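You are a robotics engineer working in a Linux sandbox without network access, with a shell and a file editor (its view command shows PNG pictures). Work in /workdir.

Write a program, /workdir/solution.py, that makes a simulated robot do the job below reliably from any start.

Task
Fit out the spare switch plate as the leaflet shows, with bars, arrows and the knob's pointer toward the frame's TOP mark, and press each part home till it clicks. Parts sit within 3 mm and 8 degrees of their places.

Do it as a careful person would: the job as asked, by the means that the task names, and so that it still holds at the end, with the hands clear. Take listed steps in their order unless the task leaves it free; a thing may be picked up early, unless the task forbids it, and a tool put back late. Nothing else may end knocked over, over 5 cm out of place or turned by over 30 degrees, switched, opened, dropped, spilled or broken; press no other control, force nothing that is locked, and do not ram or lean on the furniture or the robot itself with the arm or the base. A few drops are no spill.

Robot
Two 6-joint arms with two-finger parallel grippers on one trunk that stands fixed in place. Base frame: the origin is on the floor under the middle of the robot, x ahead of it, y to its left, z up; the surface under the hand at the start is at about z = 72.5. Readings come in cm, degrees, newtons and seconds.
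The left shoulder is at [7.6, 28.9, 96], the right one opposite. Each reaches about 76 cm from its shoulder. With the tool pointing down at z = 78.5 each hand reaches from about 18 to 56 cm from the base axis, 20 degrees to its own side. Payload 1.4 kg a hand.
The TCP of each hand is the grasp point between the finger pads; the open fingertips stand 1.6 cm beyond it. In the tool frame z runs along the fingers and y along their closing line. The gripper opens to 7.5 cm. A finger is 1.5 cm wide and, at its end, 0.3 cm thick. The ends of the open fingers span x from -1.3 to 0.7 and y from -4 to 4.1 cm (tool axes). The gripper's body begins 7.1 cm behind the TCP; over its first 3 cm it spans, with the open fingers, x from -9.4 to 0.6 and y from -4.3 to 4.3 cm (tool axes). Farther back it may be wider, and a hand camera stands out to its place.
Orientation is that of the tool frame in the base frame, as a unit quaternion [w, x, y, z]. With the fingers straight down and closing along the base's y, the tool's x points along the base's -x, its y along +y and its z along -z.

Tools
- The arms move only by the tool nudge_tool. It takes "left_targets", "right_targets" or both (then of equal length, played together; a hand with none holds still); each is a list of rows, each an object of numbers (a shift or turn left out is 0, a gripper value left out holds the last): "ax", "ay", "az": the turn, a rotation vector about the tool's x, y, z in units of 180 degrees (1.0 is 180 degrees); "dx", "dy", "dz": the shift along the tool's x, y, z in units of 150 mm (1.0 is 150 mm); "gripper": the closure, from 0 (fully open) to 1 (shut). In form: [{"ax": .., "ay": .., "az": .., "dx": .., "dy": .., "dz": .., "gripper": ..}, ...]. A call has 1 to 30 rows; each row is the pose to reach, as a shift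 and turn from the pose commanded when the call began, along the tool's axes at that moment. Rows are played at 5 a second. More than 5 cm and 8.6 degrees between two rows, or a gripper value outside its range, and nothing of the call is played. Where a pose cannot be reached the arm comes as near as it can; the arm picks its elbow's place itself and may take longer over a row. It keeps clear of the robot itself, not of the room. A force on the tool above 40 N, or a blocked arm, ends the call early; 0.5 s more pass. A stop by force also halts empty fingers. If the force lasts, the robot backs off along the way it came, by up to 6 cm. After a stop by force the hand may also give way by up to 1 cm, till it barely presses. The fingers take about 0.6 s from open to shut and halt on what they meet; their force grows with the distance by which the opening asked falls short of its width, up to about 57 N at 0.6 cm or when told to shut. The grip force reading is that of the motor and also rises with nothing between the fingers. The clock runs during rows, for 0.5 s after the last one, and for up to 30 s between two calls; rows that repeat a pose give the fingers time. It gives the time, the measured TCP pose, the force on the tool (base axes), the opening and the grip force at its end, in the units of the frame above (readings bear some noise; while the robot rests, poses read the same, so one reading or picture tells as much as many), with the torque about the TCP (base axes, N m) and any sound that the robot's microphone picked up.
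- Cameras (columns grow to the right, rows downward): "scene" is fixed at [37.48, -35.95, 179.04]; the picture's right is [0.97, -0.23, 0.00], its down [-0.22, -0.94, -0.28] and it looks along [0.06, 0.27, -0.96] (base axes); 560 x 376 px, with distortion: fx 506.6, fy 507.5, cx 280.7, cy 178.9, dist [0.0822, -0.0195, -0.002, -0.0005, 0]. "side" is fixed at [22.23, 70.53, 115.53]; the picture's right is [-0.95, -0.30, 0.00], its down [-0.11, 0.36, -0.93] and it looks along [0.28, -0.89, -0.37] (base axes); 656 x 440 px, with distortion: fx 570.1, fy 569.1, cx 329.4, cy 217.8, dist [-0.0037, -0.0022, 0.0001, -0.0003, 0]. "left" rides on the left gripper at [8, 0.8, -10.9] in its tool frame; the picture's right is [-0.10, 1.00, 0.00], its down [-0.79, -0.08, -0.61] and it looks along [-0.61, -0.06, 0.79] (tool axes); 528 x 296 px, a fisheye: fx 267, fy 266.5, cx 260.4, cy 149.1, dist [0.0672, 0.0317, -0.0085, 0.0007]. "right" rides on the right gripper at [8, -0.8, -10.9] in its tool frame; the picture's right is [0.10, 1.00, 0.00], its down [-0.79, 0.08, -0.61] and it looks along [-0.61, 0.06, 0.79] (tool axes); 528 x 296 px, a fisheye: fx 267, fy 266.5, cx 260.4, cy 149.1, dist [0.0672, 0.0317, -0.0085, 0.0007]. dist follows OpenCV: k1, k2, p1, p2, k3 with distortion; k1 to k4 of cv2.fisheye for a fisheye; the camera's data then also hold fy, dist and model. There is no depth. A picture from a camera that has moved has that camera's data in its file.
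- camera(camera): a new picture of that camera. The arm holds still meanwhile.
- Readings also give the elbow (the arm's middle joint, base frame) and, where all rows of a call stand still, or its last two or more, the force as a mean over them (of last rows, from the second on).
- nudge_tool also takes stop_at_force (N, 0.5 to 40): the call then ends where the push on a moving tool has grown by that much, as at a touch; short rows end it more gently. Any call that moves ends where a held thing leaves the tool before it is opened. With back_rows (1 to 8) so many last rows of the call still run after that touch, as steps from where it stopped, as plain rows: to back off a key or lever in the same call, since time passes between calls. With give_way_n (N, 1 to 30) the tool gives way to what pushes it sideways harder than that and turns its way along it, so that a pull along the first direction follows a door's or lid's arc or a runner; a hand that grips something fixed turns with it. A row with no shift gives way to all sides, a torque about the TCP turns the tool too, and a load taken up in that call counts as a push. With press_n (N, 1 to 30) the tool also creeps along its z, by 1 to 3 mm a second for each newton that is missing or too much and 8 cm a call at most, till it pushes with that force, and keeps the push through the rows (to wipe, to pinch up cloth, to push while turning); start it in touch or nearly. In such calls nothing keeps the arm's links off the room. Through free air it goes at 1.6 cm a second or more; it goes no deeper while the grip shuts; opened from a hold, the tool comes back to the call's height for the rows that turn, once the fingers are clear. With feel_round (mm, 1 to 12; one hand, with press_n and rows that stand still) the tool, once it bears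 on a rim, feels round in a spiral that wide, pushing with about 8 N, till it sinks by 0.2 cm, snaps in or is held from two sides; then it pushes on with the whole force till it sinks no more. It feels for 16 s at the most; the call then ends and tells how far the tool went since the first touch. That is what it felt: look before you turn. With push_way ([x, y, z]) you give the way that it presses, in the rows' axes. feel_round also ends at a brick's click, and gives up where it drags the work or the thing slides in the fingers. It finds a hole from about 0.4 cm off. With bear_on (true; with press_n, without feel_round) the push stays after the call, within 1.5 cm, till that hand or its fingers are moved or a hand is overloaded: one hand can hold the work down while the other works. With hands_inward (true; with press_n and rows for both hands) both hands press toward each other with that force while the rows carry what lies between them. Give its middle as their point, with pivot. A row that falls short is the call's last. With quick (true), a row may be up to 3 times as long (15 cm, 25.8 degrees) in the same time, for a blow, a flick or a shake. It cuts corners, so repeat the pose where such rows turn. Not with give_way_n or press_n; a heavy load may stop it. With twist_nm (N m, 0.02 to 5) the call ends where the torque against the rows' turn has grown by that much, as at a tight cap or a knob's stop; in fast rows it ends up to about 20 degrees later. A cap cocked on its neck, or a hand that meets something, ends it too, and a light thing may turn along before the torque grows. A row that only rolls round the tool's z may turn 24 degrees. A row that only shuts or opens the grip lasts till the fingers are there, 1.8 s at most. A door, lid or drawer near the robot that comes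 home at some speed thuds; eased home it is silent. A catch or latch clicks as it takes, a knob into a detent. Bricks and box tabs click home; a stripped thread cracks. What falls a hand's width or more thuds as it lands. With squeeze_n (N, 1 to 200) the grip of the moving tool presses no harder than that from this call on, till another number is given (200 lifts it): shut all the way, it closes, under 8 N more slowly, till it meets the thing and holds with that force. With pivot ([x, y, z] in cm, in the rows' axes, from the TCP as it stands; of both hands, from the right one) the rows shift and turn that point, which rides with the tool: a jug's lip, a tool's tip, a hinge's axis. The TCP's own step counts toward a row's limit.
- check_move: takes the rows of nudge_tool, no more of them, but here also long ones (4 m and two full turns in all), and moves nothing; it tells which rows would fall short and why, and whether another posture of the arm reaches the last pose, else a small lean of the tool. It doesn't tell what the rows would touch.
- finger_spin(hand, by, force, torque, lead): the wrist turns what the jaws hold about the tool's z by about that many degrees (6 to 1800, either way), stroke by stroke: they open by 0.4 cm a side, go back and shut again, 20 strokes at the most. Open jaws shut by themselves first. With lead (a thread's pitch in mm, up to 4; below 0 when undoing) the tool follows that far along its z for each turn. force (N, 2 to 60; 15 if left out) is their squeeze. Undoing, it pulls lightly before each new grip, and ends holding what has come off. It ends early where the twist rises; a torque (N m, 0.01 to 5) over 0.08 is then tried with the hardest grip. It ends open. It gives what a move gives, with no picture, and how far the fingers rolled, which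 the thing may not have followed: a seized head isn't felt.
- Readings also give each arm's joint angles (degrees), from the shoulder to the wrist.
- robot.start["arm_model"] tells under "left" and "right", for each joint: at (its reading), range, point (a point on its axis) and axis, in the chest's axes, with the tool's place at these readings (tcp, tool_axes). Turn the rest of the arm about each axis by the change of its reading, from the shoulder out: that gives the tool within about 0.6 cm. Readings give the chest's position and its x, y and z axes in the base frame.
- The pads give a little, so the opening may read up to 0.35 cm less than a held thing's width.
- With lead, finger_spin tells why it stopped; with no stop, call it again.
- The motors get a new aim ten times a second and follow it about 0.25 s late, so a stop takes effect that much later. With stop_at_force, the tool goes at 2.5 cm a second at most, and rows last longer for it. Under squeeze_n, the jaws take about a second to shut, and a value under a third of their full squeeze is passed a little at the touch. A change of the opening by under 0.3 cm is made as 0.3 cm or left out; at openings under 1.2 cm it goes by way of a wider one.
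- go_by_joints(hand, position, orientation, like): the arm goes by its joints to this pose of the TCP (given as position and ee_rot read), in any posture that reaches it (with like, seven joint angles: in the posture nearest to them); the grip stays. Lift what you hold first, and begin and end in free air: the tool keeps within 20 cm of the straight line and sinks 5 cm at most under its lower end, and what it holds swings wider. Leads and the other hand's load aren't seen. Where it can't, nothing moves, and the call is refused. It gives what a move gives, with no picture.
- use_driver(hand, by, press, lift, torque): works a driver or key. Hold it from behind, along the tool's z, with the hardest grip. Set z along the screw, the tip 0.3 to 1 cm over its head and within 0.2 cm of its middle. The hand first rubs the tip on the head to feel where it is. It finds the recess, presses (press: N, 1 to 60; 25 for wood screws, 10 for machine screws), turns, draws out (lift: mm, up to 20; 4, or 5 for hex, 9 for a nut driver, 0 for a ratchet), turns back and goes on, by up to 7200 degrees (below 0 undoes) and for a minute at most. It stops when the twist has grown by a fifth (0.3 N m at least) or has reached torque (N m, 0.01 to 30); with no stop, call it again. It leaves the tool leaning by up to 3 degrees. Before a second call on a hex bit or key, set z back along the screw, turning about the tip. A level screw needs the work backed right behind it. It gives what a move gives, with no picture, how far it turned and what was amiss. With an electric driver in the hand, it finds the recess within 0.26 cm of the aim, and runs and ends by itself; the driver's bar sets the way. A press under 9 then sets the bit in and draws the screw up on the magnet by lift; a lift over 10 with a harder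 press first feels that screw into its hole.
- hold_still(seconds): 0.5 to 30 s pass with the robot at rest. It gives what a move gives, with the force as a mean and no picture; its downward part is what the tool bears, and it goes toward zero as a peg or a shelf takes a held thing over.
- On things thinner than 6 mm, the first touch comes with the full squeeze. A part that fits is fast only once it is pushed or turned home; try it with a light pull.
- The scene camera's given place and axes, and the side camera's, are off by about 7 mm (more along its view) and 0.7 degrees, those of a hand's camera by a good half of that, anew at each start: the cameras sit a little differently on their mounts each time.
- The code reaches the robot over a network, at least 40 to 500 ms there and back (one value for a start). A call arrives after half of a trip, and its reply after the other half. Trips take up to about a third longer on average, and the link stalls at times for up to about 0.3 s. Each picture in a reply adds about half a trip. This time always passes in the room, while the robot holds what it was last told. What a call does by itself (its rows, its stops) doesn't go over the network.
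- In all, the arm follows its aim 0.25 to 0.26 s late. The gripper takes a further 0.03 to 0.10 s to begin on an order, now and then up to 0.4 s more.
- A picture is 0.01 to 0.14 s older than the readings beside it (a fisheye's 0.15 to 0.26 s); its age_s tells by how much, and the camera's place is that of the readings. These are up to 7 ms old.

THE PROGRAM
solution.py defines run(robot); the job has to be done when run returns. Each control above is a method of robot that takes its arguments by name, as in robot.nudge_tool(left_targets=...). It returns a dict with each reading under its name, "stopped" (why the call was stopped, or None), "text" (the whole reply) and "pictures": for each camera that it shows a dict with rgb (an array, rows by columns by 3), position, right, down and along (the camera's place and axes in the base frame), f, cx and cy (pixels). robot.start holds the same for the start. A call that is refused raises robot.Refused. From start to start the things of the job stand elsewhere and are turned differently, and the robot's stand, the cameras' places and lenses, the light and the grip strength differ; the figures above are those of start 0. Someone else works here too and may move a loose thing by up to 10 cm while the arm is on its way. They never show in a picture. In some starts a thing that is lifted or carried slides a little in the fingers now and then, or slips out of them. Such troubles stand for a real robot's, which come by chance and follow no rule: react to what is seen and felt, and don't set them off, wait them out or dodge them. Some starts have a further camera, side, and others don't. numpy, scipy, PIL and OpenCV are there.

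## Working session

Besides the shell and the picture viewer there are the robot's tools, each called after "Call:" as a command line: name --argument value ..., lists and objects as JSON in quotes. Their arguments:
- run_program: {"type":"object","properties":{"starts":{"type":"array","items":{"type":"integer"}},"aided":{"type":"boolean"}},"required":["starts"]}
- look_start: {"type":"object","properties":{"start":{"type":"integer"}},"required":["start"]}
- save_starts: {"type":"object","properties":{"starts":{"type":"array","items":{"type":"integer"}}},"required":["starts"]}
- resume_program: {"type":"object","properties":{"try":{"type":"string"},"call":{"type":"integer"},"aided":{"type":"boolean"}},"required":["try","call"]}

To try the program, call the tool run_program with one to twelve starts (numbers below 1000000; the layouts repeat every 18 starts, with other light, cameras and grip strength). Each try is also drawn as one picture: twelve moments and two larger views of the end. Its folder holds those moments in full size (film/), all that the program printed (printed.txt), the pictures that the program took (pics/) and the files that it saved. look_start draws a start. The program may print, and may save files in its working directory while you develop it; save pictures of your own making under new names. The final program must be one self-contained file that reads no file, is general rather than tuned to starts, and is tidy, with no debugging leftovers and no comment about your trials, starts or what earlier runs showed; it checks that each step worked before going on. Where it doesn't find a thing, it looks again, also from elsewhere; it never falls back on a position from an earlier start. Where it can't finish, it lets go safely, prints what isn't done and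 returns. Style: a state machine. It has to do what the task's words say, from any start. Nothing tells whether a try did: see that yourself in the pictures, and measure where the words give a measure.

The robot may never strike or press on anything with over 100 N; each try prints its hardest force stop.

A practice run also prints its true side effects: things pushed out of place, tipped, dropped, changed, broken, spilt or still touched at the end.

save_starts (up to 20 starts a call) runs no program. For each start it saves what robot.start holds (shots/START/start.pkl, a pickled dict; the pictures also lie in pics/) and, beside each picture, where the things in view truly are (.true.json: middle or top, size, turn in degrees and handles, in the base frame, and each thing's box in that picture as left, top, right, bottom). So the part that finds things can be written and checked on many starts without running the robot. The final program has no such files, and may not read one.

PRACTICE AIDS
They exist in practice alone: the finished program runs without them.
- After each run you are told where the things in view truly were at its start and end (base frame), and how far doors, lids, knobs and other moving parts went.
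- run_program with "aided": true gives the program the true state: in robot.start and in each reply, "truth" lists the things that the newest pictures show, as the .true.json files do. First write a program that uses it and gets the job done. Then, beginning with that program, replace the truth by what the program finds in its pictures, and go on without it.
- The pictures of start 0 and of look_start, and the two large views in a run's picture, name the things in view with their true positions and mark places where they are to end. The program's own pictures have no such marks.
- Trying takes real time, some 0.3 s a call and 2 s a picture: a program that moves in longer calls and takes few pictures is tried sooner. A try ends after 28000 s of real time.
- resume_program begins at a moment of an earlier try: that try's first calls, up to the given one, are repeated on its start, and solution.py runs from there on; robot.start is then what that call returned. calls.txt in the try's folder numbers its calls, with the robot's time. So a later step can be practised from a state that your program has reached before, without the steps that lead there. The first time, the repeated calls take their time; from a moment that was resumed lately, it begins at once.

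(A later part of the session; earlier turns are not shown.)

```bash
cd /workdir && cat src/p1.py src/p1b.py
```

```text
"""Fits out the spare switch plate, part by part, in the order of the leaflet.

Every part is a known solid. The scene camera finds it, a hand camera measures it by its edges,
a planner chooses the grips (with set-downs where it has to be stood up, turned or handed over),
and it is steered into its place by sight and pressed till it clicks.
Lengths are in cm, poses are 4 x 4 matrices. A part's own y points to TOP and its z out of its face.
"""
import collections
import contextlib
import copy
import functools
import itertools

import cv2
import numpy as np
from scipy.optimize import linear_sum_assignment
from scipy.spatial import ConvexHull
from scipy.spatial.transform import Rotation

TABLE = 72.5
UP = np.array([0.0, 0.0, 1.0])

# Colours as logarithms, relative to the table's: the range of brightness and how softly it ends,
# the range of warmth, and greenness as a line in warmth.
MATERIALS = {
    'table': (-1.0, 0.3, 0.3, -0.04, 0.04, 0.0, 0.0),
    'mat': (-1.2, 0.0, 0.3, 0.1, 0.4, 0.27, 0.0),
    'wood': (-1.4, 0.2, 0.3, 0.58, 1.05, 0.0, 0.05),
    'black': (-3.0, -0.35, 0.5, 0.17, 0.4, -0.02, 0.0),
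    'hole': (-3.0, -0.8, 0.3, 0.2, 0.7, 0.08, -0.35),
    'grey': (-0.3, 0.8, 0.9, 0.17, 0.4, 0.0, 0.0),
    'white': (0.0, 0.8, 0.45, 0.22, 0.43, 0.0, 0.0),
    'blue': (-1.6, 0.0, 0.3, -1.2, -0.25, -0.08, 0.0),
    'red': (-1.6, 0.2, 0.3, 0.65, 1.9, 0.03, -0.38),
    'yellow': (-1.2, 0.3, 0.3, 0.95, 2.5, -0.1, 0.3),
}


# ---------------------------------------------------------------- poses

def pose(R=np.eye(3), p=(0, 0, 0)):
    T = np.tile(np.eye(4), np.broadcast_shapes(np.shape(R)[:-2], np.shape(p)[:-1]) + (1, 1))
    T[..., :3, :3], T[..., :3, 3] = R, p
    return T


def shift(x=0.0, y=0.0, z=0.0):
    return pose(p=(x, y, z))


def inv(T):
    out = np.zeros_like(T)
    out[..., :3, :3] = np.swapaxes(T[..., :3, :3], -1, -2)
    out[..., :3, 3:] = -out[..., :3, :3] @ T[..., :3, 3:]
    out[..., 3, 3] = 1
    return out


def xf(T, points):
    return np.asarray(points) @ np.swapaxes(T[..., :3, :3], -1, -2) + T[(..., *[None] * (np.ndim(points) - 1), slice(3), 3)]


def unit(v):
    return v / np.maximum(np.linalg.norm(v, axis=-1, keepdims=True), 1e-12)


def rot(vector):
    return Rotation.from_rotvec(vector).as_matrix()


def rotvec(R):
    return Rotation.from_matrix(R).as_rotvec()


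def turn(axis, degrees):
    """Pose that turns about x, y or z; an array of angles gives an array of poses."""
    a = np.radians(degrees)
    i, j = {'x': (1, 2), 'y': (2, 0), 'z': (0, 1)}[axis]
    T = np.tile(np.eye(4), np.shape(a) + (1, 1))
    T[..., i, i] = T[..., j, j] = np.cos(a)
    T[..., j, i] = np.sin(a)
    T[..., i, j] = -np.sin(a)
    return T


def twist(x):
    """Pose of a shift and a rotation vector."""
    return pose(rot(x[..., 3:]), x[..., :3])


def between(A, B):
    """Shift and rotation vector that lead from A to B, in A's axes."""
    D = inv(A) @ B
    return np.r_[D[:3, 3], rotvec(D[:3, :3])]


def apart(A, B):
    """Distance and angle (degrees) between two poses."""
    d = between(A, B)
    return np.linalg.norm(d[:3]), np.degrees(np.linalg.norm(d[3:]))


def align(a, b):
    """Smallest rotation that takes the direction a to b."""
    axis = np.cross(a, b)
    if np.linalg.norm(axis) < 1e-9:
        return np.eye(3) if np.dot(a, b) > 0 else rot(np.pi * unit(np.cross(a, [1, 0.01, 0])))
    return rot(unit(axis) * np.arctan2(np.linalg.norm(axis), np.dot(a, b)))


def about(point, R):
    """Pose that turns by R about a point."""
    return pose(R, point - R @ point)


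def sigmas(*values):
    """Information matrix of three lengths and three angles (degrees)."""
    return np.diag(np.r_[values[:3], np.radians(values[3:])] ** -2.0)


# ---------------------------------------------------------------- shapes

def prism(outline, z0, z1):
    return np.array([[x, y, z] for x, y in outline for z in (z0, z1)], float)


def box(width, length, z0, z1, x=0.0, y=0.0):
    return prism([(x + a * width / 2, y + b * length / 2) for a in (-1, 1) for b in (-1, 1)], z0, z1)


def disc(radius, z0, z1, x=0.0, y=0.0, sides=16):
    a = np.arange(sides) * 2 * np.pi / sides
    radius *= 2 / (1 + np.cos(np.pi / sides))
    return prism(np.c_[x + radius * np.cos(a), y + radius * np.sin(a)], z0, z1)


def arrow(width, y0, y1, z, x=0.0):
    return prism([(x - width / 2, y0), (x + width / 2, y0), (x, y1)], z, z + 0.003)


def ring(outer, inner, z0, z1):
    (L, W), (l, w) = outer, inner
    return ([box(L, (W - w) / 2, z0, z1, y=s * (W + w) / 4) for s in (1, -1)]
            + [box((L - l) / 2, w, z0, z1, x=s * (L + l) / 4) for s in (1, -1)])


class Shape:
    """Convex solids, each with its material, and points along their edges and on their faces."""

    def __init__(self, solids, marks=(), spacing=0.15, turns=(0,), usual=(0, 0, -1)):
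        """turns: angles about z after which the outline is the same. usual: the side on which it mostly lies."""
        self.plain, self.turns, self.usual = len(solids), turns, usual
        self.solids = solids = list(solids) + list(marks)
        self.twins = turn('z', (0,) if marks else turns)
        self.materials = np.array([list(MATERIALS).index(material) for _, material in solids])
        self.corners = np.vstack([corners for corners, _ in solids])
        self.low, self.high = self.corners.min(0), self.corners.max(0)
        self.centre = (self.low + self.high) / 2
        self.radius = np.linalg.norm(self.corners - self.centre, axis=1).max()
        planes, first, edges, facets = [], [], [], []
        for k, (corners, _) in enumerate(solids):
            hull = ConvexHull(corners)
            normals = hull.equations[:, :3]
            first.append(len(planes))
            planes += list(hull.equations[np.unique(hull.equations.round(4) + 0.0, axis=0, return_index=True)[1]])
            facets += [np.r_[corners[facet].ravel(), normal, k] for facet, normal in zip(hull.simplices, normals)]
            for i, c in itertools.product(range(len(normals)), range(3)):
                j = hull.neighbors[i, c]
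                a, b = corners[np.delete(hull.simplices[i], c)]
                length = np.linalg.norm(b - a)
                if j > i and normals[i] @ normals[j] < 0.9999 and length > 0.06:
                    n = max(1, round(length / spacing))
                    edges += [np.r_[a + (b - a) * (t + 0.5) / n, (b - a) / length, normals[i], normals[j], k]
                              for t in range(n)]
        self.planes, self.first, edges = np.array(planes), np.array(first), np.array(edges)
        self.edge, self.along, self.normals = edges[:, :3], edges[:, 3:6], edges[:, 6:12].reshape(-1, 2, 3)
        self.owner = edges[:, 12].astype(int)
        self.scatter(np.array(facets))

    def scatter(self, facets, count=500):
        """Spreads spots over the bare faces, more densely over the marks."""
        a, b, c = facets[:, :3], facets[:, 3:6], facets[:, 6:9]
        area = np.linalg.norm(np.cross(b - a, c - a), axis=1) * np.where(facets[:, 12] < self.plain, 1, 6)
        n = np.arange(count) + 0.5
        k = np.searchsorted(np.cumsum(area), n / count * area.sum())
        u, v = np.sqrt(n * 0.754878 % 1)[:, None], (n * 0.569840 % 1)[:, None]
        spots = a[k] + u * (b - a)[k] + u * v * (c - b)[k]
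        bare = self.depth(spots + 0.002 * facets[k, 9:12]) > 0
        self.spots, self.spot_normals = spots[bare], facets[k[bare], 9:12]
        self.spot_materials = self.materials[facets[k[bare], 12].astype(int)]

    def bottom(self, T):
        """Height of the lowest corner in a pose."""
        return xf(T, self.corners)[:, 2].min()

    def depth(self, points):
        """About how far each point lies outside the shape."""
        return np.maximum.reduceat(points @ self.planes[:, :3].T + self.planes[:, 3], self.first, axis=1).min(1)

    def cast(self, origin, rays):
        """Distance, solid and face normal that each ray meets first."""
        slope = rays @ self.planes[:, :3].T
        t = -(self.planes[:, :3] @ origin + self.planes[:, 3]) / np.where(np.abs(slope) < 1e-9, 1e-9, slope)
        entries = np.where(slope <= -1e-9, t, -1e9)
        enter = np.maximum.reduceat(entries, self.first, axis=1)
        leave = np.minimum.reduceat(np.where(slope > -1e-9, t, 1e9), self.first, axis=1)
        enter = np.where((enter < leave) & (enter > 0), enter, 1e9)
        depth = enter.min(1)
        return depth, enter.argmin(1), self.planes[np.abs(entries - depth[:, None]).argmin(1), :3]

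    def rests(self):
        """The poses in which the shape can lie on the plane z = 0, the usual one first."""
        planes = ConvexHull(self.corners).equations
        heights = -(planes[:, :3] @ self.centre + planes[:, 3])
        feet = self.centre + planes[:, :3] * heights[:, None]
        stable = (feet @ planes[:, :3].T + planes[:, 3]).max(1) < 1e-6
        downs, poses = [], []
        for plane in sorted(planes[stable], key=lambda plane: -plane[:3] @ self.usual):
            if all(plane[:3] @ down < 0.8 for down in downs):
                R = align(plane[:3], -UP)
                downs += list(self.twins[:, :3, :3] @ plane[:3])
                poses.append(pose(R, np.r_[-(R @ self.centre)[:2], -plane[3]]))
        return np.array(poses)


# ---------------------------------------------------------------- the things of the job

BAY = 2.25
FRAME_TOP = 3.95
BODY = 2.4
FACE = 3.17
BOSS = 3.57
SEAT = FRAME_TOP - BODY
COLOURS = ('blue', 'yellow', 'red')
HALVES, QUARTERS = (0, 180), (0, 90, 180, 270)
HOLES = [(0.0, 1.15, 0.33), (-0.94, -1.0, 0.25), (0.94, -1.0, 0.25)]


def module(bays, body, face):
    return [(box(bays * BAY - 0.48, 3.76, 0, BODY), body), (box(bays * BAY - 0.09, 4.47, BODY, FACE), face)]


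def switch(colour):
    return Shape(module(1, 'grey', colour) + [(box(1.22, 3.52, FACE, BOSS), colour)], turns=HALVES, usual=(1, 0, 0))


def rocker(colour):
    return Shape([(box(2.1, 4.4, 0, 0.75), 'black')], [(box(1.74, 1.03, 0.75, 0.753, y=1.38), colour)], turns=HALVES)


def raised(solids, z):
    return [(corners + z * UP, material) for corners, material in solids]


COVER = [(rail, 'black') for rail in ring((24.5, 8.9), (18.26, 4.66), 0, 0.6)]
REST = [(box(13.2, 9.2, 0, 0.38), 'wood')] + [(box(1.2, 9.15, 0.38, 2.8, x=x), 'wood') for x in (-6, 6)]
BOARD = [(box(15, 6.4, 0, 0.9), 'wood')] + [(box(1.05, 3.3, 0.9, 2.1, x=x), 'wood') for x in (-5.2, 0, 5.2)]
SHAPES = {
    'frame': Shape([(wall, 'grey') for wall in ring((20.4, 7.95), (17.68, 3.9), 0, FRAME_TOP)]
                   + [(box(0.32, 3.9, 0, FRAME_TOP, x=k * BAY), 'grey') for k in (-2, -1, 1, 2, 3)]
                   + [(box(17.68, 3.9, 0, 0.4), 'grey')], [(arrow(1.37, 2.7, 3.66, FRAME_TOP, x=-1.49), 'red')], 0.25, HALVES),
    'rest': Shape(REST, [], 0.3, HALVES),
    'full rest': Shape(REST + raised(COVER, 2.8), [], 0.3, HALVES),
    'board': Shape(BOARD, [], 0.3, HALVES),
    'full board': Shape(BOARD + [(box(2.1, 4.4, 1.68, 2.43, x=x), 'black') for x in (-5.2, 0, 5.2)], [], 0.3, HALVES),
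    'cover': Shape(COVER, [], 0.25, HALVES),
    'socket': Shape(module(2, 'grey', 'black'), [(disc(r, FACE, FACE + 0.003, x, y, 12), 'hole') for x, y, r in HOLES],
                    turns=QUARTERS),
    'regulator': Shape(module(2, 'grey', 'black'), [(disc(0.3, FACE, 4.05, sides=12), 'grey'),
                                                    (arrow(0.72, 2.04, 1.38, FACE), 'white')], turns=QUARTERS),
    'blank': Shape(module(1, 'black', 'black'), turns=HALVES, usual=(1, 0, 0)),
    'knob': Shape([(disc(1.18, 0, 1.48, sides=32), 'black')], [(box(0.3, 1.08, 1.48, 1.483, y=0.6), 'white')]),
    'guard': Shape([(disc(2.0, 0.65, 0.92, sides=40), 'white'), (box(2.1, 0.52, 0.92, 2.0), 'white')]
                   + [(disc(r - 0.03, 0, 0.65, x, y, 8), 'white') for x, y, r in HOLES], [(arrow(0.78, 0.88, 1.72, 0.92), 'red')]),
    **{colour + ' switch': switch(colour) for colour in COLOURS},
    **{colour + ' rocker': rocker(colour) for colour in COLOURS},
}

# How a part goes in. Heights above its place: where it meets the rim, where it is caught, and how low the fingers should take it.
# Its slant (degrees) and offset along x and y at the rim: it dips in with one corner, and then slides till that corner bears.
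# A part that goes over its seat has negative slants. Last, the height of the face that the fingertips press, how far they
# are apart, and by how many degrees the line between them may leave the part's y.
Fit = collections.namedtuple('Fit', 'rim caught low slants offsets face opening skew')
FITS = {
    'socket': Fit(BODY, 1.7, 0.9, (4.5, 4.5), (0.3, 0.3), FACE, 0, 90),
    'regulator': Fit(BODY, 1.7, 0.9, (4.5, 4.5), (0.3, 0.3), FACE, 2.0, 90),
    **{colour + ' switch': Fit(BODY, 1.75, 1.2, (7, 4.5), (0.13, 0.3), BOSS, 0, 90) for colour in COLOURS},
    'blank': Fit(BODY, 1.75, 1.2, (7, 4.5), (0.2, 0.3), FACE, 0, 90),
    'cover': Fit(1.0, 1.05, 0.7, None, None, 0.6, 6.6, 20),
    **{colour + ' rocker': Fit(BOSS - FACE, 0.28, 0.12, (-9, -4.5), (x, 0.45), 0.75, 0, 90)
       for colour, x in zip(COLOURS, (-0.35, -0.35, 0.35))},
    'guard': Fit(0.65, 0.4, 0.1, (0, 6), (0, 0.42), 0.92, 1.8, 20),
    'knob': Fit(0.88, 0.5, 0.1, (0, -4), (0, 0.42), 1.48, 0, 90),
}

# The cover's way in: x, y, z and its slants about y and x. They are overdone in the slide, where the soft wrist gives.
COVER_WAY = [(0.35, 0.3, 2.6, 2, 10), (0.35, 0.3, 0.1, 2, 10), (-1.5, -2.0, 0.1, 4.2, 13), (-0.8, -1.3, -0.6, 1.5, 9)]

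# The leaflet's order, and each part's place on the frame.
LEAFLET = {
    'socket': shift(-3 * BAY, 0, SEAT),
    'regulator': shift(0, 0, SEAT),
    'blue switch': shift(-1.5 * BAY, 0, SEAT),
    'yellow switch': shift(1.5 * BAY, 0, SEAT),
    'red switch': shift(2.5 * BAY, 0, SEAT),
    'blank': shift(3.5 * BAY, 0, SEAT),
    'cover': shift(z=FRAME_TOP),
    'blue rocker': shift(-1.5 * BAY, 0, SEAT + FACE),
    'yellow rocker': shift(1.5 * BAY, 0, SEAT + FACE),
    'red rocker': shift(2.5 * BAY, 0, SEAT + FACE),
    'guard': shift(-3 * BAY, 0, SEAT + FACE - 0.65),
    'knob': shift(0, 0, SEAT + FACE),
}
CAPS = [name for name in LEAFLET if FITS[name].rim < 1]


def kind(name):
    return name.split()[-1]


def seat_of(name, things):
    return things['frame'] @ LEAFLET[name]


def off_seat(name, things, T):
    """Shift and rotation vector by which a part at this pose is off its seat."""
    return min((between(seat, T) for seat in seat_of(name, things) @ SHAPES[name].twins), key=lambda off: np.abs(off[3:]).sum())


def way_in(name, side):
    """A part's poses, from its seat's: above the rim, on it, slid along it, and in. It comes from one side along y.

    A round fit has no corner to bear on, so the part goes in zigzags; they are wide because friction holds the soft arm back.
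    The cover stays slanted, since a finger is in its window; it drops over the modules as it is let go.
    """
    if name == 'cover':
        return np.array([shift(x, side * y, z) @ turn('y', a) @ turn('x', -side * b) for x, y, z, a, b in COVER_WAY])
    rim, _, low, slants, offsets = FITS[name][:5]
    along = np.sign(offsets) * (1, side)
    slant, start = turn('y', -slants[0] * along[0]) @ turn('x', slants[1] * side), along * np.abs(offsets)
    if offsets[0]:
        slide, hold = (1.6, 0.7) if name in CAPS else (1.4, 0.3)
        slides = [-slide * along]
    else:
        slides, hold = [(1.6 * (-1) ** k, y) for k, y in enumerate(np.linspace(start[1], -start[1], 14))], 0
    return np.array([shift(*start, rim + 1.6) @ slant, *[shift(*place, rim - 0.6) @ slant for place in [start, *slides]],
                     shift(*-hold * along, low - 0.8)])
```

```bash
cd /workdir && cat src/p3.py src/p4.py; cat off.py; cat x/rec.py
```

```text
# ---------------------------------------------------------------- the robot's build

SHOULDERS = {'left': np.array([6.0, 30.0, 96.0]), 'right': np.array([6.0, -30.0, 96.0])}
LIMITS = np.array([[-120, 120], [-88, 118], [24, 175], [-88, 88], [-88, 88], [-118, 118]])
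STIFFNESS = np.array([8000, 8000, 8000, 1000, 1000, 1000])  # N cm per radian
WRIST = np.array([4.4, 0.0, 16.63])
UPPER_ARM, FOREARM = 26.4, np.hypot(24.5, 6.0)


def links(hand, q):
    """Poses of the upper arm, forearm, wrist, hand and tool at the joint angles q (degrees)."""
    a = np.moveaxis(np.asarray(q, float), -1, 0)
    upper = pose(p=SHOULDERS[hand]) @ turn('z', a[0]) @ shift(2.0) @ turn('y', a[1])
    fore = upper @ shift(z=UPPER_ARM) @ turn('y', a[2] - 90)
    wrist = fore @ shift(24.5, 0.0, 6.0) @ turn('y', a[3])
    palm = wrist @ shift(7.4) @ turn('z', a[4]) @ turn('x', a[5]) @ turn('y', 90)
    return upper, fore, wrist, palm, palm @ pose(p=WRIST)


def forward(hand, q):
    return links(hand, q)[-1]


def joints(hand, T):
    """Joint angles for tool poses. Out of reach, the elbow lies beyond its limit."""
    R = T[..., :3, :3]
    x, y, z = np.moveaxis(T[..., :3, 3] - R @ WRIST - SHOULDERS[hand], -1, 0)
    swing = np.degrees(np.arctan2(y, x))
    M = turn('z', -swing)[..., :3, :3] @ R
    pitch = np.arctan2(-M[..., 2, 2], M[..., 0, 2])
    yaw = np.degrees(np.arcsin(np.clip(M[..., 1, 2], -1, 1)))
    N = (turn('z', -yaw) @ turn('y', -np.degrees(pitch)))[..., :3, :3] @ M
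    roll = np.degrees(np.arctan2(N[..., 2, 1], N[..., 1, 1]))
    u, v = np.hypot(x, y) - 2.0 - 7.4 * np.cos(pitch), z + 7.4 * np.sin(pitch)
    d = np.clip(np.hypot(u, v), 2, UPPER_ARM + FOREARM - 1e-6)
    lift = 90 - np.degrees(np.arctan2(v, u) + np.arccos((UPPER_ARM ** 2 + d * d - FOREARM ** 2) / (2 * UPPER_ARM * d)))
    elbow = 180 + np.degrees(np.arctan2(6, 24.5) - np.arccos((UPPER_ARM ** 2 + FOREARM ** 2 - d * d) / (2 * UPPER_ARM * FOREARM)))
    return np.stack([swing, lift, elbow, np.degrees(pitch) - lift - elbow + 90, yaw, roll], -1)


def within_limits(q):
    """The nearest postures that the joints allow. An elbow that is too straight is bent about the line to the wrist."""
    q = q + np.maximum(LIMITS[2, 0] + 1 - q[..., 2:3], 0) * [0, -0.49, 1, -0.51, 0, 0]
    return np.clip(q, LIMITS[:, 0] + 1, LIMITS[:, 1] - 1)


def pushing(hand, q, point, force):
    """The posture to aim at, for an arm that stays in the posture q to press at a point of its tool with a force."""
    levers = (xf(forward(hand, q + 0.01 * np.eye(6)), point) - xf(forward(hand, q), point)) / np.radians(0.01)
    return q + np.degrees(levers @ force / STIFFNESS)


def leeway(q):
    """Degrees left to the nearest joint limit."""
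    return np.minimum(q - LIMITS[:, 0], LIMITS[:, 1] - q).min(-1)


def slab(*levels):
    """Convex solid through rectangles (z, x from, x to, y from, y to)."""
    return np.array([[x, y, z] for z, x0, x1, y0, y1 in levels for x in (x0, x1) for y in (y0, y1)]), 'black'


TIP = 1.62
FINGER = Shape([slab((TIP, -0.55, 0.65, 0, 0.3), (-1.1, -2.95, 0.65, 0, 0.8)),
                slab((-1.1, -2.95, 0.65, 0, 0.8), (-3.5, -5.1, 0.65, 0, 1.8)),
                slab((-3.5, -5.1, 0.65, 0, 1.8), (-4.8, -9.4, 0.65, 0, 2.4), (-5.6, -9.4, 0.65, 0, 2.4))], spacing=0.3)
HAND = Shape([slab((-5.6, -9.4, 0.6, -4.3, 4.3), (-10.1, -9.4, 0.6, -4.3, 4.3)),
              slab((-10.1, -7.6, -1.2, -3.2, 3.2), (-21, -7.6, -1.2, -3.2, 3.2)),
              slab((-11.4, -1.2, 8, -1.5, 1.5), (-12.8, -1.2, 8, -1.5, 1.5)),
              slab((-10.3, 7.2, 10.8, -2.6, 2.6), (-14.0, 7.2, 10.8, -2.6, 2.6))], spacing=1.0)
LINKS = [Shape([slab((-5, -5, 5, -5, 5), (31, -5, 5, -5, 5))], spacing=5),
         Shape([slab((-4, -4, 29, -4.5, 4.5), (10, -4, 29, -4.5, 4.5))], spacing=5),
         Shape([slab((-4, -4, 12, -4.5, 4.5), (9, -4, 12, -4.5, 4.5))], spacing=5)]
MOUNTS = {hand: pose(Rotation.from_matrix(np.array([[-0.098 * s, 0.995, 0], [-0.787, -0.077 * s, -0.612],
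                                                    [-0.609, -0.06 * s, 0.791]]).T).as_matrix(), (8.0, 0.78 * s, -10.9))
          for hand, s in (('left', 1), ('right', -1))}


def fingers(T, opening):
    return [(FINGER, T @ np.diag([1.0, s, 1, 1]) @ shift(y=opening / 2)) for s in (1, -1)]


def gripper(T, opening):
    return fingers(T, opening) + [(HAND, T)]


class FingerOutline:
    """The lines of the two fingers that a hand camera sees against the table."""
    solids, centre, radius = [], np.zeros(3), 0
    CORNERS = np.array([[-5.04, 0.185, -3.5], [-0.54, -0.04, 1.39], [0.81, 0.04, 1.42], [0.61, 0.19, 1.78],
                        [0.52, 0.78, -1.13], [0.46, 2.36, -4.77], [0.58, 2.37, -5.21], [0.78, 2.2, -5.38]])
    STRETCHES = [(0.3, 0.97, 24), (0.15, 0.85, 6), (0.5, 0.5, 1), (0.1, 0.9, 14), (0.06, 0.94, 20), (0.25, 0.75, 4), (0.1, 0.6, 5)]

    def __init__(self, opening):
        corners = self.CORNERS + (0, opening / 2, 0)
        rows = np.array([[(a + (b - a) * t) * (1, s, 1), unit(b - a) * (1, s, 1)] for s in (1, -1)
                         for a, b, stretch in zip(corners, corners[1:], self.STRETCHES) for t in np.linspace(*stretch)])
        self.edge, self.along = rows[:, 0], rows[:, 1]
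        self.normals = np.tile([UP, -UP], (len(rows), 1, 1))


# ---------------------------------------------------------------- finding things in a picture

WORK_AREA = (17.0, 79.0, -58.0, 54.0)
ON_TABLE = sigmas(0.6, 0.6, 0.003, 0.02, 0.02, 8)
SUPPORTS = {'frame': FRAME_TOP, 'rest': 2.8, 'board': 1.68}
GROUNDS = [list(MATERIALS).index(material) for material in ('table', 'mat', 'wood')]
RANDOM = np.random.default_rng(0)
Find = collections.namedtuple('Find', 'merit body camera')


def score(view, shape, poses, odds):
    """Sum of the odds over the pixels that the shape covers, for each of many poses."""
    C = (inv(view.T) @ poses).astype(np.float32)
    X = xf(C, shape.spots.astype(np.float32))
    facing = np.maximum(inv(C)[:, :3, 3] @ shape.spot_normals.T - (shape.spots * shape.spot_normals).sum(1), 0)
    u, v = np.moveaxis(np.clip(view.project(X) + 0.5, 0, view.size - 1).astype(int), -1, 0)
    return (odds[shape.spot_materials, v, u] * facing * np.einsum('knc,knc->kn', X, X) ** -1.5).sum(1)


def jog(poses, pivot, information, size, count):
    """So many copies of the poses, each moved by a random twist about a pivot."""
    twists = RANDOM.normal(size=(count, 6)) @ np.linalg.cholesky(np.linalg.inv(information)).T
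    return pivot @ twist(size * twists) @ inv(pivot) @ poses[np.arange(count) % len(poses)]


def climb(rate, poses, pivot, information, kept=6):
    """The best rated of the poses, bettered by ever smaller random twists."""
    for size in (1, 0.7, 0.5, 0.3, 0.2, 0):
        rates = np.concatenate([rate(part) for part in np.array_split(poses, len(poses) // 500 + 1)])
        best = poses[np.argsort(-rates)[:kept]]
        poses = np.concatenate([best, jog(best, pivot, information, size, 30 * kept)])
    return best[0]


def seek(view, bodies, others, pivot, information):
    """The motion, among those that the information leaves likely, after which the bodies' edges best meet the picture's."""
    scene, still = [(body.shape, inv(view.T) @ body.T) for body in bodies + others], np.eye(4)[None]
    edges = [visible_edges(view, scene, i, 1.0) for i in range(len(bodies))]
    points = np.vstack([xf(body.T, body.shape.edge[index]) for body, (index, _) in zip(bodies, edges)])
    if len(points) < 10:
        return still[0]
    some, normals = slice(None, None, len(points) // 200 + 1), np.vstack([normals for _, normals in edges])
    points, facing = points[some], (np.arctan2(*normals[some].T[::-1]) * 8 / np.pi).round().astype(int) % 8

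    def rate(motions):
        u, v = np.moveaxis(np.clip(view.project(xf(inv(view.T) @ motions, points)) + 0.5, 0, view.size - 1).astype(int), -1, 0)
        return view.ridges[facing, v, u].mean(1)

    return climb(rate, np.concatenate([still, jog(still, pivot, information, 1.3, 4000)]), pivot, 16 * information, 24)


def judge(view, bodies, body):
    """How well the picture's colours bear a body out, and how well its marks stand out; both up to 1."""
    shape, scene = body.shape, [(b.shape, inv(view.T) @ b.T) for b in bodies]
    corners = view.pixels(xf(body.T, shape.edge))
    step = max(1, int(np.sqrt(np.ptp(corners, axis=0).prod()) / 60))
    low, high = np.clip([corners.min(0) - 4 * step, corners.max(0) + 5 * step], 0, view.size).astype(int)
    if (high - low).min() < 4:
        return -1.0, 0.0
    v, u = np.mgrid[low[1]:high[1]:step, low[0]:high[0]:step]
    _, owner, solid, material, _ = first_hits(scene, view.rays(np.c_[u.ravel(), v.ravel()]))
    owner, solid, material = [hit.reshape(u.shape) for hit in (owner, solid, material)]
    shown, odds, tones = view.hidden[v, u] == 0, view.odds[:, v, u], view.tones[v, u]
    own = shown & (owner == bodies.index(body))
    if own.sum() < 20:
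        return -1.0, 0.0

    def around(mask, width):
        return (cv2.dilate(mask.astype(np.uint8), np.ones((2 * width + 1,) * 2, np.uint8)) > 0) & ~mask

    plain, halo = own & (solid < shape.plain), shown & (owner < 0) & around(own, 3) & ~around(own, 1)
    areas = [(m, plain & (material == m)) for m in np.unique(material[plain])]
    cores = [odds[m][area & ~around(~area, 1)] for m, area in areas]
    agreement = sum(core.sum() / (len(core) + 1) ** 0.5 for core in cores) / (1 + sum(len(core) ** 0.5 for core in cores))
    spill = sum(np.maximum(odds[m][halo & around(area, 3)], 0).sum() for m, area in areas) / (halo.sum() + 10)
    contrasts = []
    for k in range(shape.plain, len(shape.solids)):
        mark = own & (solid == k)
        host = plain & around(mark, 3)
        if mark.any() and host.any():
            contrast = (tones[mark].mean(0) - np.median(tones[host], axis=0)) @ MARK_TONES[shape.solids[k][1]]
            contrasts.append(np.clip(contrast, -0.5, 1) * mark.sum() / (mark.sum() + 1))
    return agreement - spill, np.mean(contrasts) if contrasts else 0.5


MARK_TONES = {'hole': (-0.5, -1.5, -1.5), 'grey': (0.6, 0.6, 0.6), 'white': (0.5, 0.5, 0.5),
              'red': (2, -2, 0), 'yellow': (1, 1, -2), 'blue': (-2, 0, 2)}


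def merit(view, bodies, body):
    """One figure for a fitted body: about 1 for the right thing in the right pose."""
    agreement, marks = judge(view, bodies, body)
    return 0.4 * agreement + 0.6 * body.match ** 2 + 0.2 * marks - 0.1


def blobs(view, odds, name, area, count):
    """Places on the table where the thing's telling material gathers."""
    shape = SHAPES[name]
    solid = shape.solids[1 if name.endswith(('switch', 'rocker', 'socket', 'regulator')) else 0]
    size = 0.3 * np.sqrt(np.ptp(solid[0], axis=0)[:2].prod()) if shape.radius < 5 else 2.5
    grid = np.moveaxis(np.mgrid[area[0] - 3:area[1] + 3:0.25, area[2] - 3:area[3] + 3:0.25], 0, -1)
    height = np.full(grid.shape[:2] + (1,), TABLE + min(shape.high[2], 2.5))
    pixels = view.pixels(np.concatenate([grid, height], -1)).astype(np.float32)
    flat, bare = [cv2.remap(np.maximum(odds[materials].max(0), 0), pixels, None, cv2.INTER_LINEAR)
                  for materials in ([list(MATERIALS).index(solid[1])], GROUNDS)]
    blob = cv2.GaussianBlur(flat, (0, 0), 4 * size) - 0.9 * cv2.GaussianBlur(flat, (0, 0), 9 * size)
    blob *= np.minimum(1, 0.05 + 4 * cv2.GaussianBlur(bare, (0, 0), 4 * size + 5))
    peak = (blob == cv2.dilate(blob, np.ones((9, 9)))) & (blob > 0.02)
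    peak[:12], peak[-12:], peak[:, :12], peak[:, -12:] = False, False, False, False
    return grid[peak][np.argsort(-blob[peak])[:count]]


def ground(points, things):
    """Height of what a thing lies on at each of these points."""
    z = np.full(len(points), TABLE)
    for name, height in SUPPORTS.items():
        if name in things:
            local = xf(inv(things[name]), np.c_[points[:, :2], z])
            z[(np.abs(local[:, :2]) < SHAPES[name].high[:2]).all(1)] = TABLE + height
    return z


def at_rest(shape, T, things):
    """The pose into which a shape falls when it is let go."""
    rests = (shape.rests[:, None] @ shape.twins).reshape(-1, 4, 4)
    rest = rests[np.argmax(rests[:, 2, :3] @ T[2, :3])]
    centre = xf(T, shape.centre)
    T = about(centre, align(T[:3, :3] @ rest[2, :3], UP)) @ T
    return shift(z=ground(centre[None], things)[0] - shape.bottom(T)) @ T


def backdrop(view, things, name):
    """The other things as bodies, and the colour odds without what these account for."""
    others = [Body(SHAPES[other], T, measured=False) for other, T in things.items() if other != name]
    odds = view.odds.copy()
    for other in others:
        covered = view.outline(other.shape, other.T, 1) > 0
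        for m in set(other.shape.materials) - set(GROUNDS):
            odds[m][covered] = np.minimum(odds[m][covered], 0)
    return others, odds


def best_turn(view, body, others, trust=0.2):
    """Fits a body, and tries the turns that leave its outline alike, trusting the given one. Gives the best Find."""
    expected, slack = view.T, None if view.prior is None or body.held else view.prior / 4
    fit(view, others + [body], slack, (4, 2.5, 1.5))
    if len(body.shape.turns) > len(body.shape.twins):
        turned = [body.moved(body.T, angle) for angle in body.shape.turns]
        body = max(turned, key=lambda option: sum(judge(view, others + [option], option)) + trust * (option is turned[0]))
        guess, view.T = view.T, expected
        fit(view, others + [body], slack, (2, 1.5), guess)
    find, view.T = Find(merit(view, others + [body], body), body, view.T), expected
    return find


def best_fit(view, body, others, odds, information):
    """The best Find of a body from where it is expected, and from where its edges and its colours lead."""
    tinted = climb(lambda poses: score(view, body.shape, poses, odds), jog(body.T[None], body.pivot, information, 1.5, 1000),
                   body.pivot, 4 * information)
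    guesses = body.T, seek(view, [body], others, body.pivot, information) @ body.T, tinted
    return max((best_turn(view, body.moved(T), others) for T in guesses), key=lambda find: find.merit)


def identify(view, name, place, things, others, odds, any_side):
    """The Find of a thing, if it were what lies at this place."""
    shape, found = SHAPES[name], []
    step = 0.7 if shape.radius < 5 else 1.5
    points = place + step * np.array([p for p in itertools.product(range(-2, 3), repeat=2) if np.hypot(*p) < 2.3])
    points = np.c_[points, ground(points, things)]
    for k, rest in enumerate(shape.rests if any_side and shape.radius < 5 else shape.rests[:1]):
        poses = pose(p=points)[:, None] @ turn('z', np.arange(0, 360, 20 if shape.radius < 5 else 8)) @ rest
        T = climb(lambda options: score(view, shape, options, odds), poses.reshape(-1, 4, 4), shift(*place, TABLE),
                  sigmas(step / 2, step / 2, 1e-4, 1e-3, 1e-3, 30 / shape.radius))
        for angle in (0, np.pi)[:1 + (abs(rest[2, 2]) < 0.5)]:
            find = best_turn(view, Body(shape, about(xf(T, shape.centre), rot(angle * UP)) @ T, ON_TABLE), others, 0)
            aloft = shape.bottom(find.body.T) > TABLE + 3
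            found.append(find._replace(merit=find.merit - 0.03 * (k > 0) - 0.08 * aloft))
    return max(found, key=lambda find: find.merit)


def locate(view, things, area=WORK_AREA, any_side=False, refuted=()):
    """Searches a picture for the things that are not known yet, the large ones first. Finds at refuted places count for less."""
    for group in SEARCH_ORDER:
        wanted = [name for name in group if name.replace('full ', '') not in things]
        if not wanted:
            continue
        others, odds = backdrop(view, things, None)
        places, options = [], {}
        for name in wanted:
            for place in blobs(view, odds, name, area, len(wanted) + 2):
                near = [k for k, other in enumerate(places) if np.linalg.norm(other - place) < 2.2] + [len(places)]
                places.append(place)
                options.setdefault((name, near[0]), identify(view, name, place, things, others, odds, any_side))
        gains = np.zeros((len(wanted), len(places)))
        for (name, k), find in options.items():
            doubts = sum(np.linalg.norm((xf(find.body.T, find.body.shape.centre) - place)[:2]) < 4 for place in refuted)
            gains[wanted.index(name), k] = max(find.merit - 0.12 * doubts - FOUND, 0)
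        for i, k in zip(*linear_sum_assignment(-gains)):
            if gains[i, k] > 0:
                things[wanted[i].replace('full ', '')] = options[wanted[i], k].body.T
                LOG.append((wanted[i], gains[i, k] + FOUND))
                if wanted[i] == 'full rest':
                    things['cover'] = things['rest'] @ shift(z=SUPPORTS['rest'])


SEARCH_ORDER = [('full rest',), ('frame',), ('rest',), ('cover',), ('full board',), ('board',), ('guard',),
                ('blue switch', 'blue rocker'), ('yellow switch', 'yellow rocker'), ('red switch', 'red rocker'),
                ('socket', 'regulator', 'blank', 'knob')]
THINGS = ['frame', 'rest', 'board', *LEAFLET]
FOUND, STILL_THERE, OUTLINED = 0.5, 0.33, 0.45
LOG = []
"""offline replay: job,state=load('015',114)"""
import glob,json,os,sys,pickle
for f in sorted(glob.glob('/workdir/src/p*.py'))+['/workdir/x/rec.py']: exec(compile(open(f).read(),f,'exec'))
os.makedirs('/tmp/off',exist_ok=True); os.chdir('/tmp/off')
def load_pic(f):
    d=json.load(open(f[:-4]+'.json')); d['rgb']=cv2.imread(f)[...,::-1].copy(); return d
class Offline:
    class Refused(Exception): pass
    def __init__(s,run,n):
        s.dir=glob.glob(f'/workdir/runs/{run}*')[0]; s.log=pickle.load(open(s.dir+'/rec.pkl','rb'))
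        s.base=min(int(os.path.basename(f)[:-4]) for f in glob.glob(s.dir+'/st/*.pkl'))
        cams=[i for i,e in enumerate(s.log) if e[0]=='camera']; files=sorted(glob.glob(s.dir+'/pics/*.png'),key=lambda f:int(os.path.basename(f).split('_')[0]))[-len(cams):]
        s.files=dict(zip(cams,files)); s.k=n-s.base; s.start=next(e[2] for e in s.log[:s.k][::-1]+s.log if 'left_position' in e[2])
    def nudge_tool(s,**kw):
        if s.k>=len(s.log): raise Stop
        if s.log[s.k][0]!='camera': s.k+=1
        return next(e[2] for e in s.log[:s.k][::-1] if 'left_position' in e[2])
    def hold_still(s,**kw):
        if s.k<len(s.log) and s.log[s.k][0]=='hold_still': s.k+=1
        return next(e[2] for e in s.log[:s.k][::-1]+[(0,0,s.start)] if 'left_position' in e[2])
    def camera(s,camera):
        while s.log[s.k][0]!='camera': s.k+=1
        s.k+=1; assert s.log[s.k-1][1]['camera']==camera; return {'pictures':{camera:load_pic(s.files[s.k-1])}}
def load(run,n):
    r=Offline(run,n); job=Job(Recorder(r)); return job,restore(job,f'{r.dir}/st/{n}.pkl')
def at(run,n):
    """job ready to take the picture of call n"""
    d=glob.glob(f'/workdir/runs/{run}*')[0]; m=max(k for k in (int(os.path.basename(f)[:-4]) for f in glob.glob(d+'/st/*.pkl')) if k<n)
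    job,_=load(run,m); r=job.bench.robot.r; r.k=n-1-r.base; job.bench.robot.n=n-1
    for a in job.bench.arms.values(): a.note(next(e[2] for e in r.log[:r.k][::-1]+[(0,0,r.start)] if 'left_position' in e[2])); a.aim=a.q
    return job,job.bench,job.bench.arms.get(r.log[r.k][1]['camera'])
def show(view,items,f='/workdir/v/o.jpg'): cv2.imwrite(f,overlay(view,items))

import pickle, time, os
np.set_printoptions(precision=2,suppress=True,linewidth=200)
S6=np.array([1,1,1,57.3,57.3,57.3])
def flush():
    rc=[l for l in LOG if l[0]=='recheck']
    if rc: print('    recheck',' '.join(f'{l[1]}:{l[2]}/{l[3]}' for l in sorted(rc,key=lambda l:l[2])[:4]))
    for l in LOG:
        if l[0]!='recheck': print('   ',*l)
    LOG.clear()
def say(*a): flush(); print(*a)
class Recorder:
    """dev only"""
    def __init__(s,robot): s.r=robot; s.start=robot.start; s.Refused=robot.Refused; s.n=0; s.log=[]; s.t=robot.start['t']
    def __getattr__(s,n):
        def call(**kw):
            r=getattr(s.r,n)(**kw); s.n+=1; s.log.append((n,kw,{k:v for k,v in r.items() if k!='pictures'})); s.t=r.get('t',s.t)
            odd={k:v for k,v in r.items() if k not in('t','pictures','text','stopped') and not k.startswith(('left_','right_','chest')) and 'joints allow' not in k and k!='stops so far'}
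            if odd and n!='camera': LOG.append(('ODD',s.n,odd))
            return r
        return call
    def save(s): pickle.dump(s.log,open('rec.pkl','wb'))
def bright(img): return (np.clip(img[...,::-1]/255*1.4,0,1)**.75*255).astype(np.uint8)
def overlay(view,items,scale=2):
    im=cv2.resize(bright(view.image),None,fx=scale,fy=scale,interpolation=cv2.INTER_CUBIC); scene=[(s,inv(view.T)@T) for s,T in items]
    for i,(sh,T) in enumerate(scene):
        idx,n=visible_edges(view,scene,i,.3)
        for u in view.project(xf(T,sh.edge[idx])): cv2.circle(im,tuple(np.round(((u+.5)*scale-.5)*8).astype(int)),5,(0,255,0) if i==0 else (0,0,255),-1,cv2.LINE_AA,3)
    return im
_refine=Bench.refine
def refine(s,arm,view,bodies,*a,**k):
    g=_refine(s,arm,view,bodies,*a,**k); cv2.imwrite(f'o{s.robot.n:04d}.jpg',overlay(view,[(b.shape,b.T) for b in bodies])[:470,150:900]); return g
Bench.refine=refine
_hv=Bench.hand_view
def hand_view(s,arm): s.last=_hv(s,arm); return s.last
Bench.hand_view=hand_view
_mh=Bench.measure_held
def measure_held(s):
    try: return _mh(s)
    finally: cv2.imwrite(f'o{s.robot.n:04d}.jpg',overlay(s.last,[(SHAPES[s.held.name],s.held.arm.tool@s.held.T)])[:470,150:900])
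Bench.measure_held=measure_held
def keep(job,state):
    b=job.bench; h=b.held and (b.held.arm.hand,)+tuple(b.held[1:]); os.makedirs('st',exist_ok=True)
    pickle.dump(dict(things=b.things,seated=b.seated,tc=b.table_colours,se=b.scene_error,rig=b.rig.__dict__,held=h,aims={k:a.aim for k,a in b.arms.items()},n=b.robot.n,state=state,
        name=job.name,arm=job.arm and job.arm.hand,way=job.way,counts=job.counts,shunned=[tuple(p) for p in job.shunned]),open(f'st/{b.robot.n}.pkl','wb'))
def restore(job,path):
    d=pickle.load(open(path,'rb')); b=job.bench; b.things.update(d['things']); b.seated,b.table_colours,b.scene_error=d['seated'],d['tc'],d['se']; b.rig.__dict__.update(d['rig'])
    h=d['held']; b.held=h and Held(b.arms[h[0]],*h[1:]); b.robot.n=d['n']
    for k,a in b.arms.items(): a.aim=d['aims'][k]
    job.name,job.arm,job.way,job.counts,job.shunned=d['name'],b.arms.get(d['arm']),d['way'],d['counts'],[p[:2] for p in d['shunned']]
    if job.name and h: job.plan=Plan(b.rig,job.name,b.things,job.shunned)
    return getattr(job,d['state'])
def werr(A,B):
    """B relative to A in world axes"""
    return np.r_[B[:3,3]-A[:3,3],np.degrees(rotvec(B[:3,:3]@A[:3,:3].T))]
class Stop(Exception): pass
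CFG={}
def traced(name):
    f=getattr(Job,name)
    def g(s):
        say(f'[{s.bench.robot.n} t={s.bench.robot.t:.0f} cpu={time.process_time():.0f}] {s.name} {name}'); keep(s,name)
        if name=='recover':
            CFG['troubles']=CFG.get('troubles',99)-1
            if CFG['troubles']<0: raise Stop
        if (s.name,name)==CFG.get('until') or s.counts[name]>CFG.get('repeat',99): raise Stop
        try: return f(s)
        finally: flush()
    g.__name__=name; setattr(Job,name,g)
for _n in [n for n in vars(Job) if n[0]!='_' and callable(getattr(Job,n)) and getattr(Job,n).__code__.co_argcount==1 and n not in ('offset','lies_on_table','misplaced','clicked') and not isinstance(vars(Job)[n],property)]: traced(_n)
import builtins,re
LINES=[]
AB=dict(calibrate='CAL',choose='',survey='sv',sweep='SWEEP',look='lk',grasp='gr',fetch='FETCH',carry='ca',set_down='sd',gauge='ga',insert='in',press='pr',check='ck',recover='RECOVER',finish='FIN')
def summary(lines,every=False):
    out=[]; cur=None; line=''
    plain=lambda line: re.fullmatch(r' (sv lk gr ca( sd lk gr ca)?( ga)? in pr \* ck|CAL.0.)',line.split(':',1)[1])
    for l in lines:
        m=re.match(r'\[(\d+) t=(\d+) cpu=(\d+)\] (.*) (\w+)$',l)
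        if m:
            n,t,cpu,name,st=m.groups()
            if st=='choose': continue
            if name!=cur:
                if line and (every or not plain(line)): out.append(line)
                cur=name; line=f'{name} @{n}:'
            a=AB.get(st,st); line+=' '+a+(f'({n})' if a.isupper() or line.split().count(a)>=1+(st in('look','grasp','carry')) else '')
        elif l.startswith('    ODD'): line+=' *' if "'snap'" in l else '' if 'left the tool' in l else ' {'+l.strip()[4:70]+'}'
        elif not l.startswith(' '): line+=' <'+l.strip().replace('; the commanded pose is now the measured one','')[:90]+'>'
    return '\n'.join(out+[line])
def run(robot):
    global print
    print=lambda *a: LINES.append(' '.join(map(str,a)))
    robot=Recorder(robot); job=Job(robot)
    try: job.run(restore(job,'/workdir/runs/%s/st/%d.pkl'%CFG['resume']) if 'resume' in CFG else job.calibrate)
    except Stop: say('STOPPED')
    finally: flush(); robot.save(); open('log.txt','w').write('\n'.join(LINES)+'\n'); builtins.print(summary(LINES))
```

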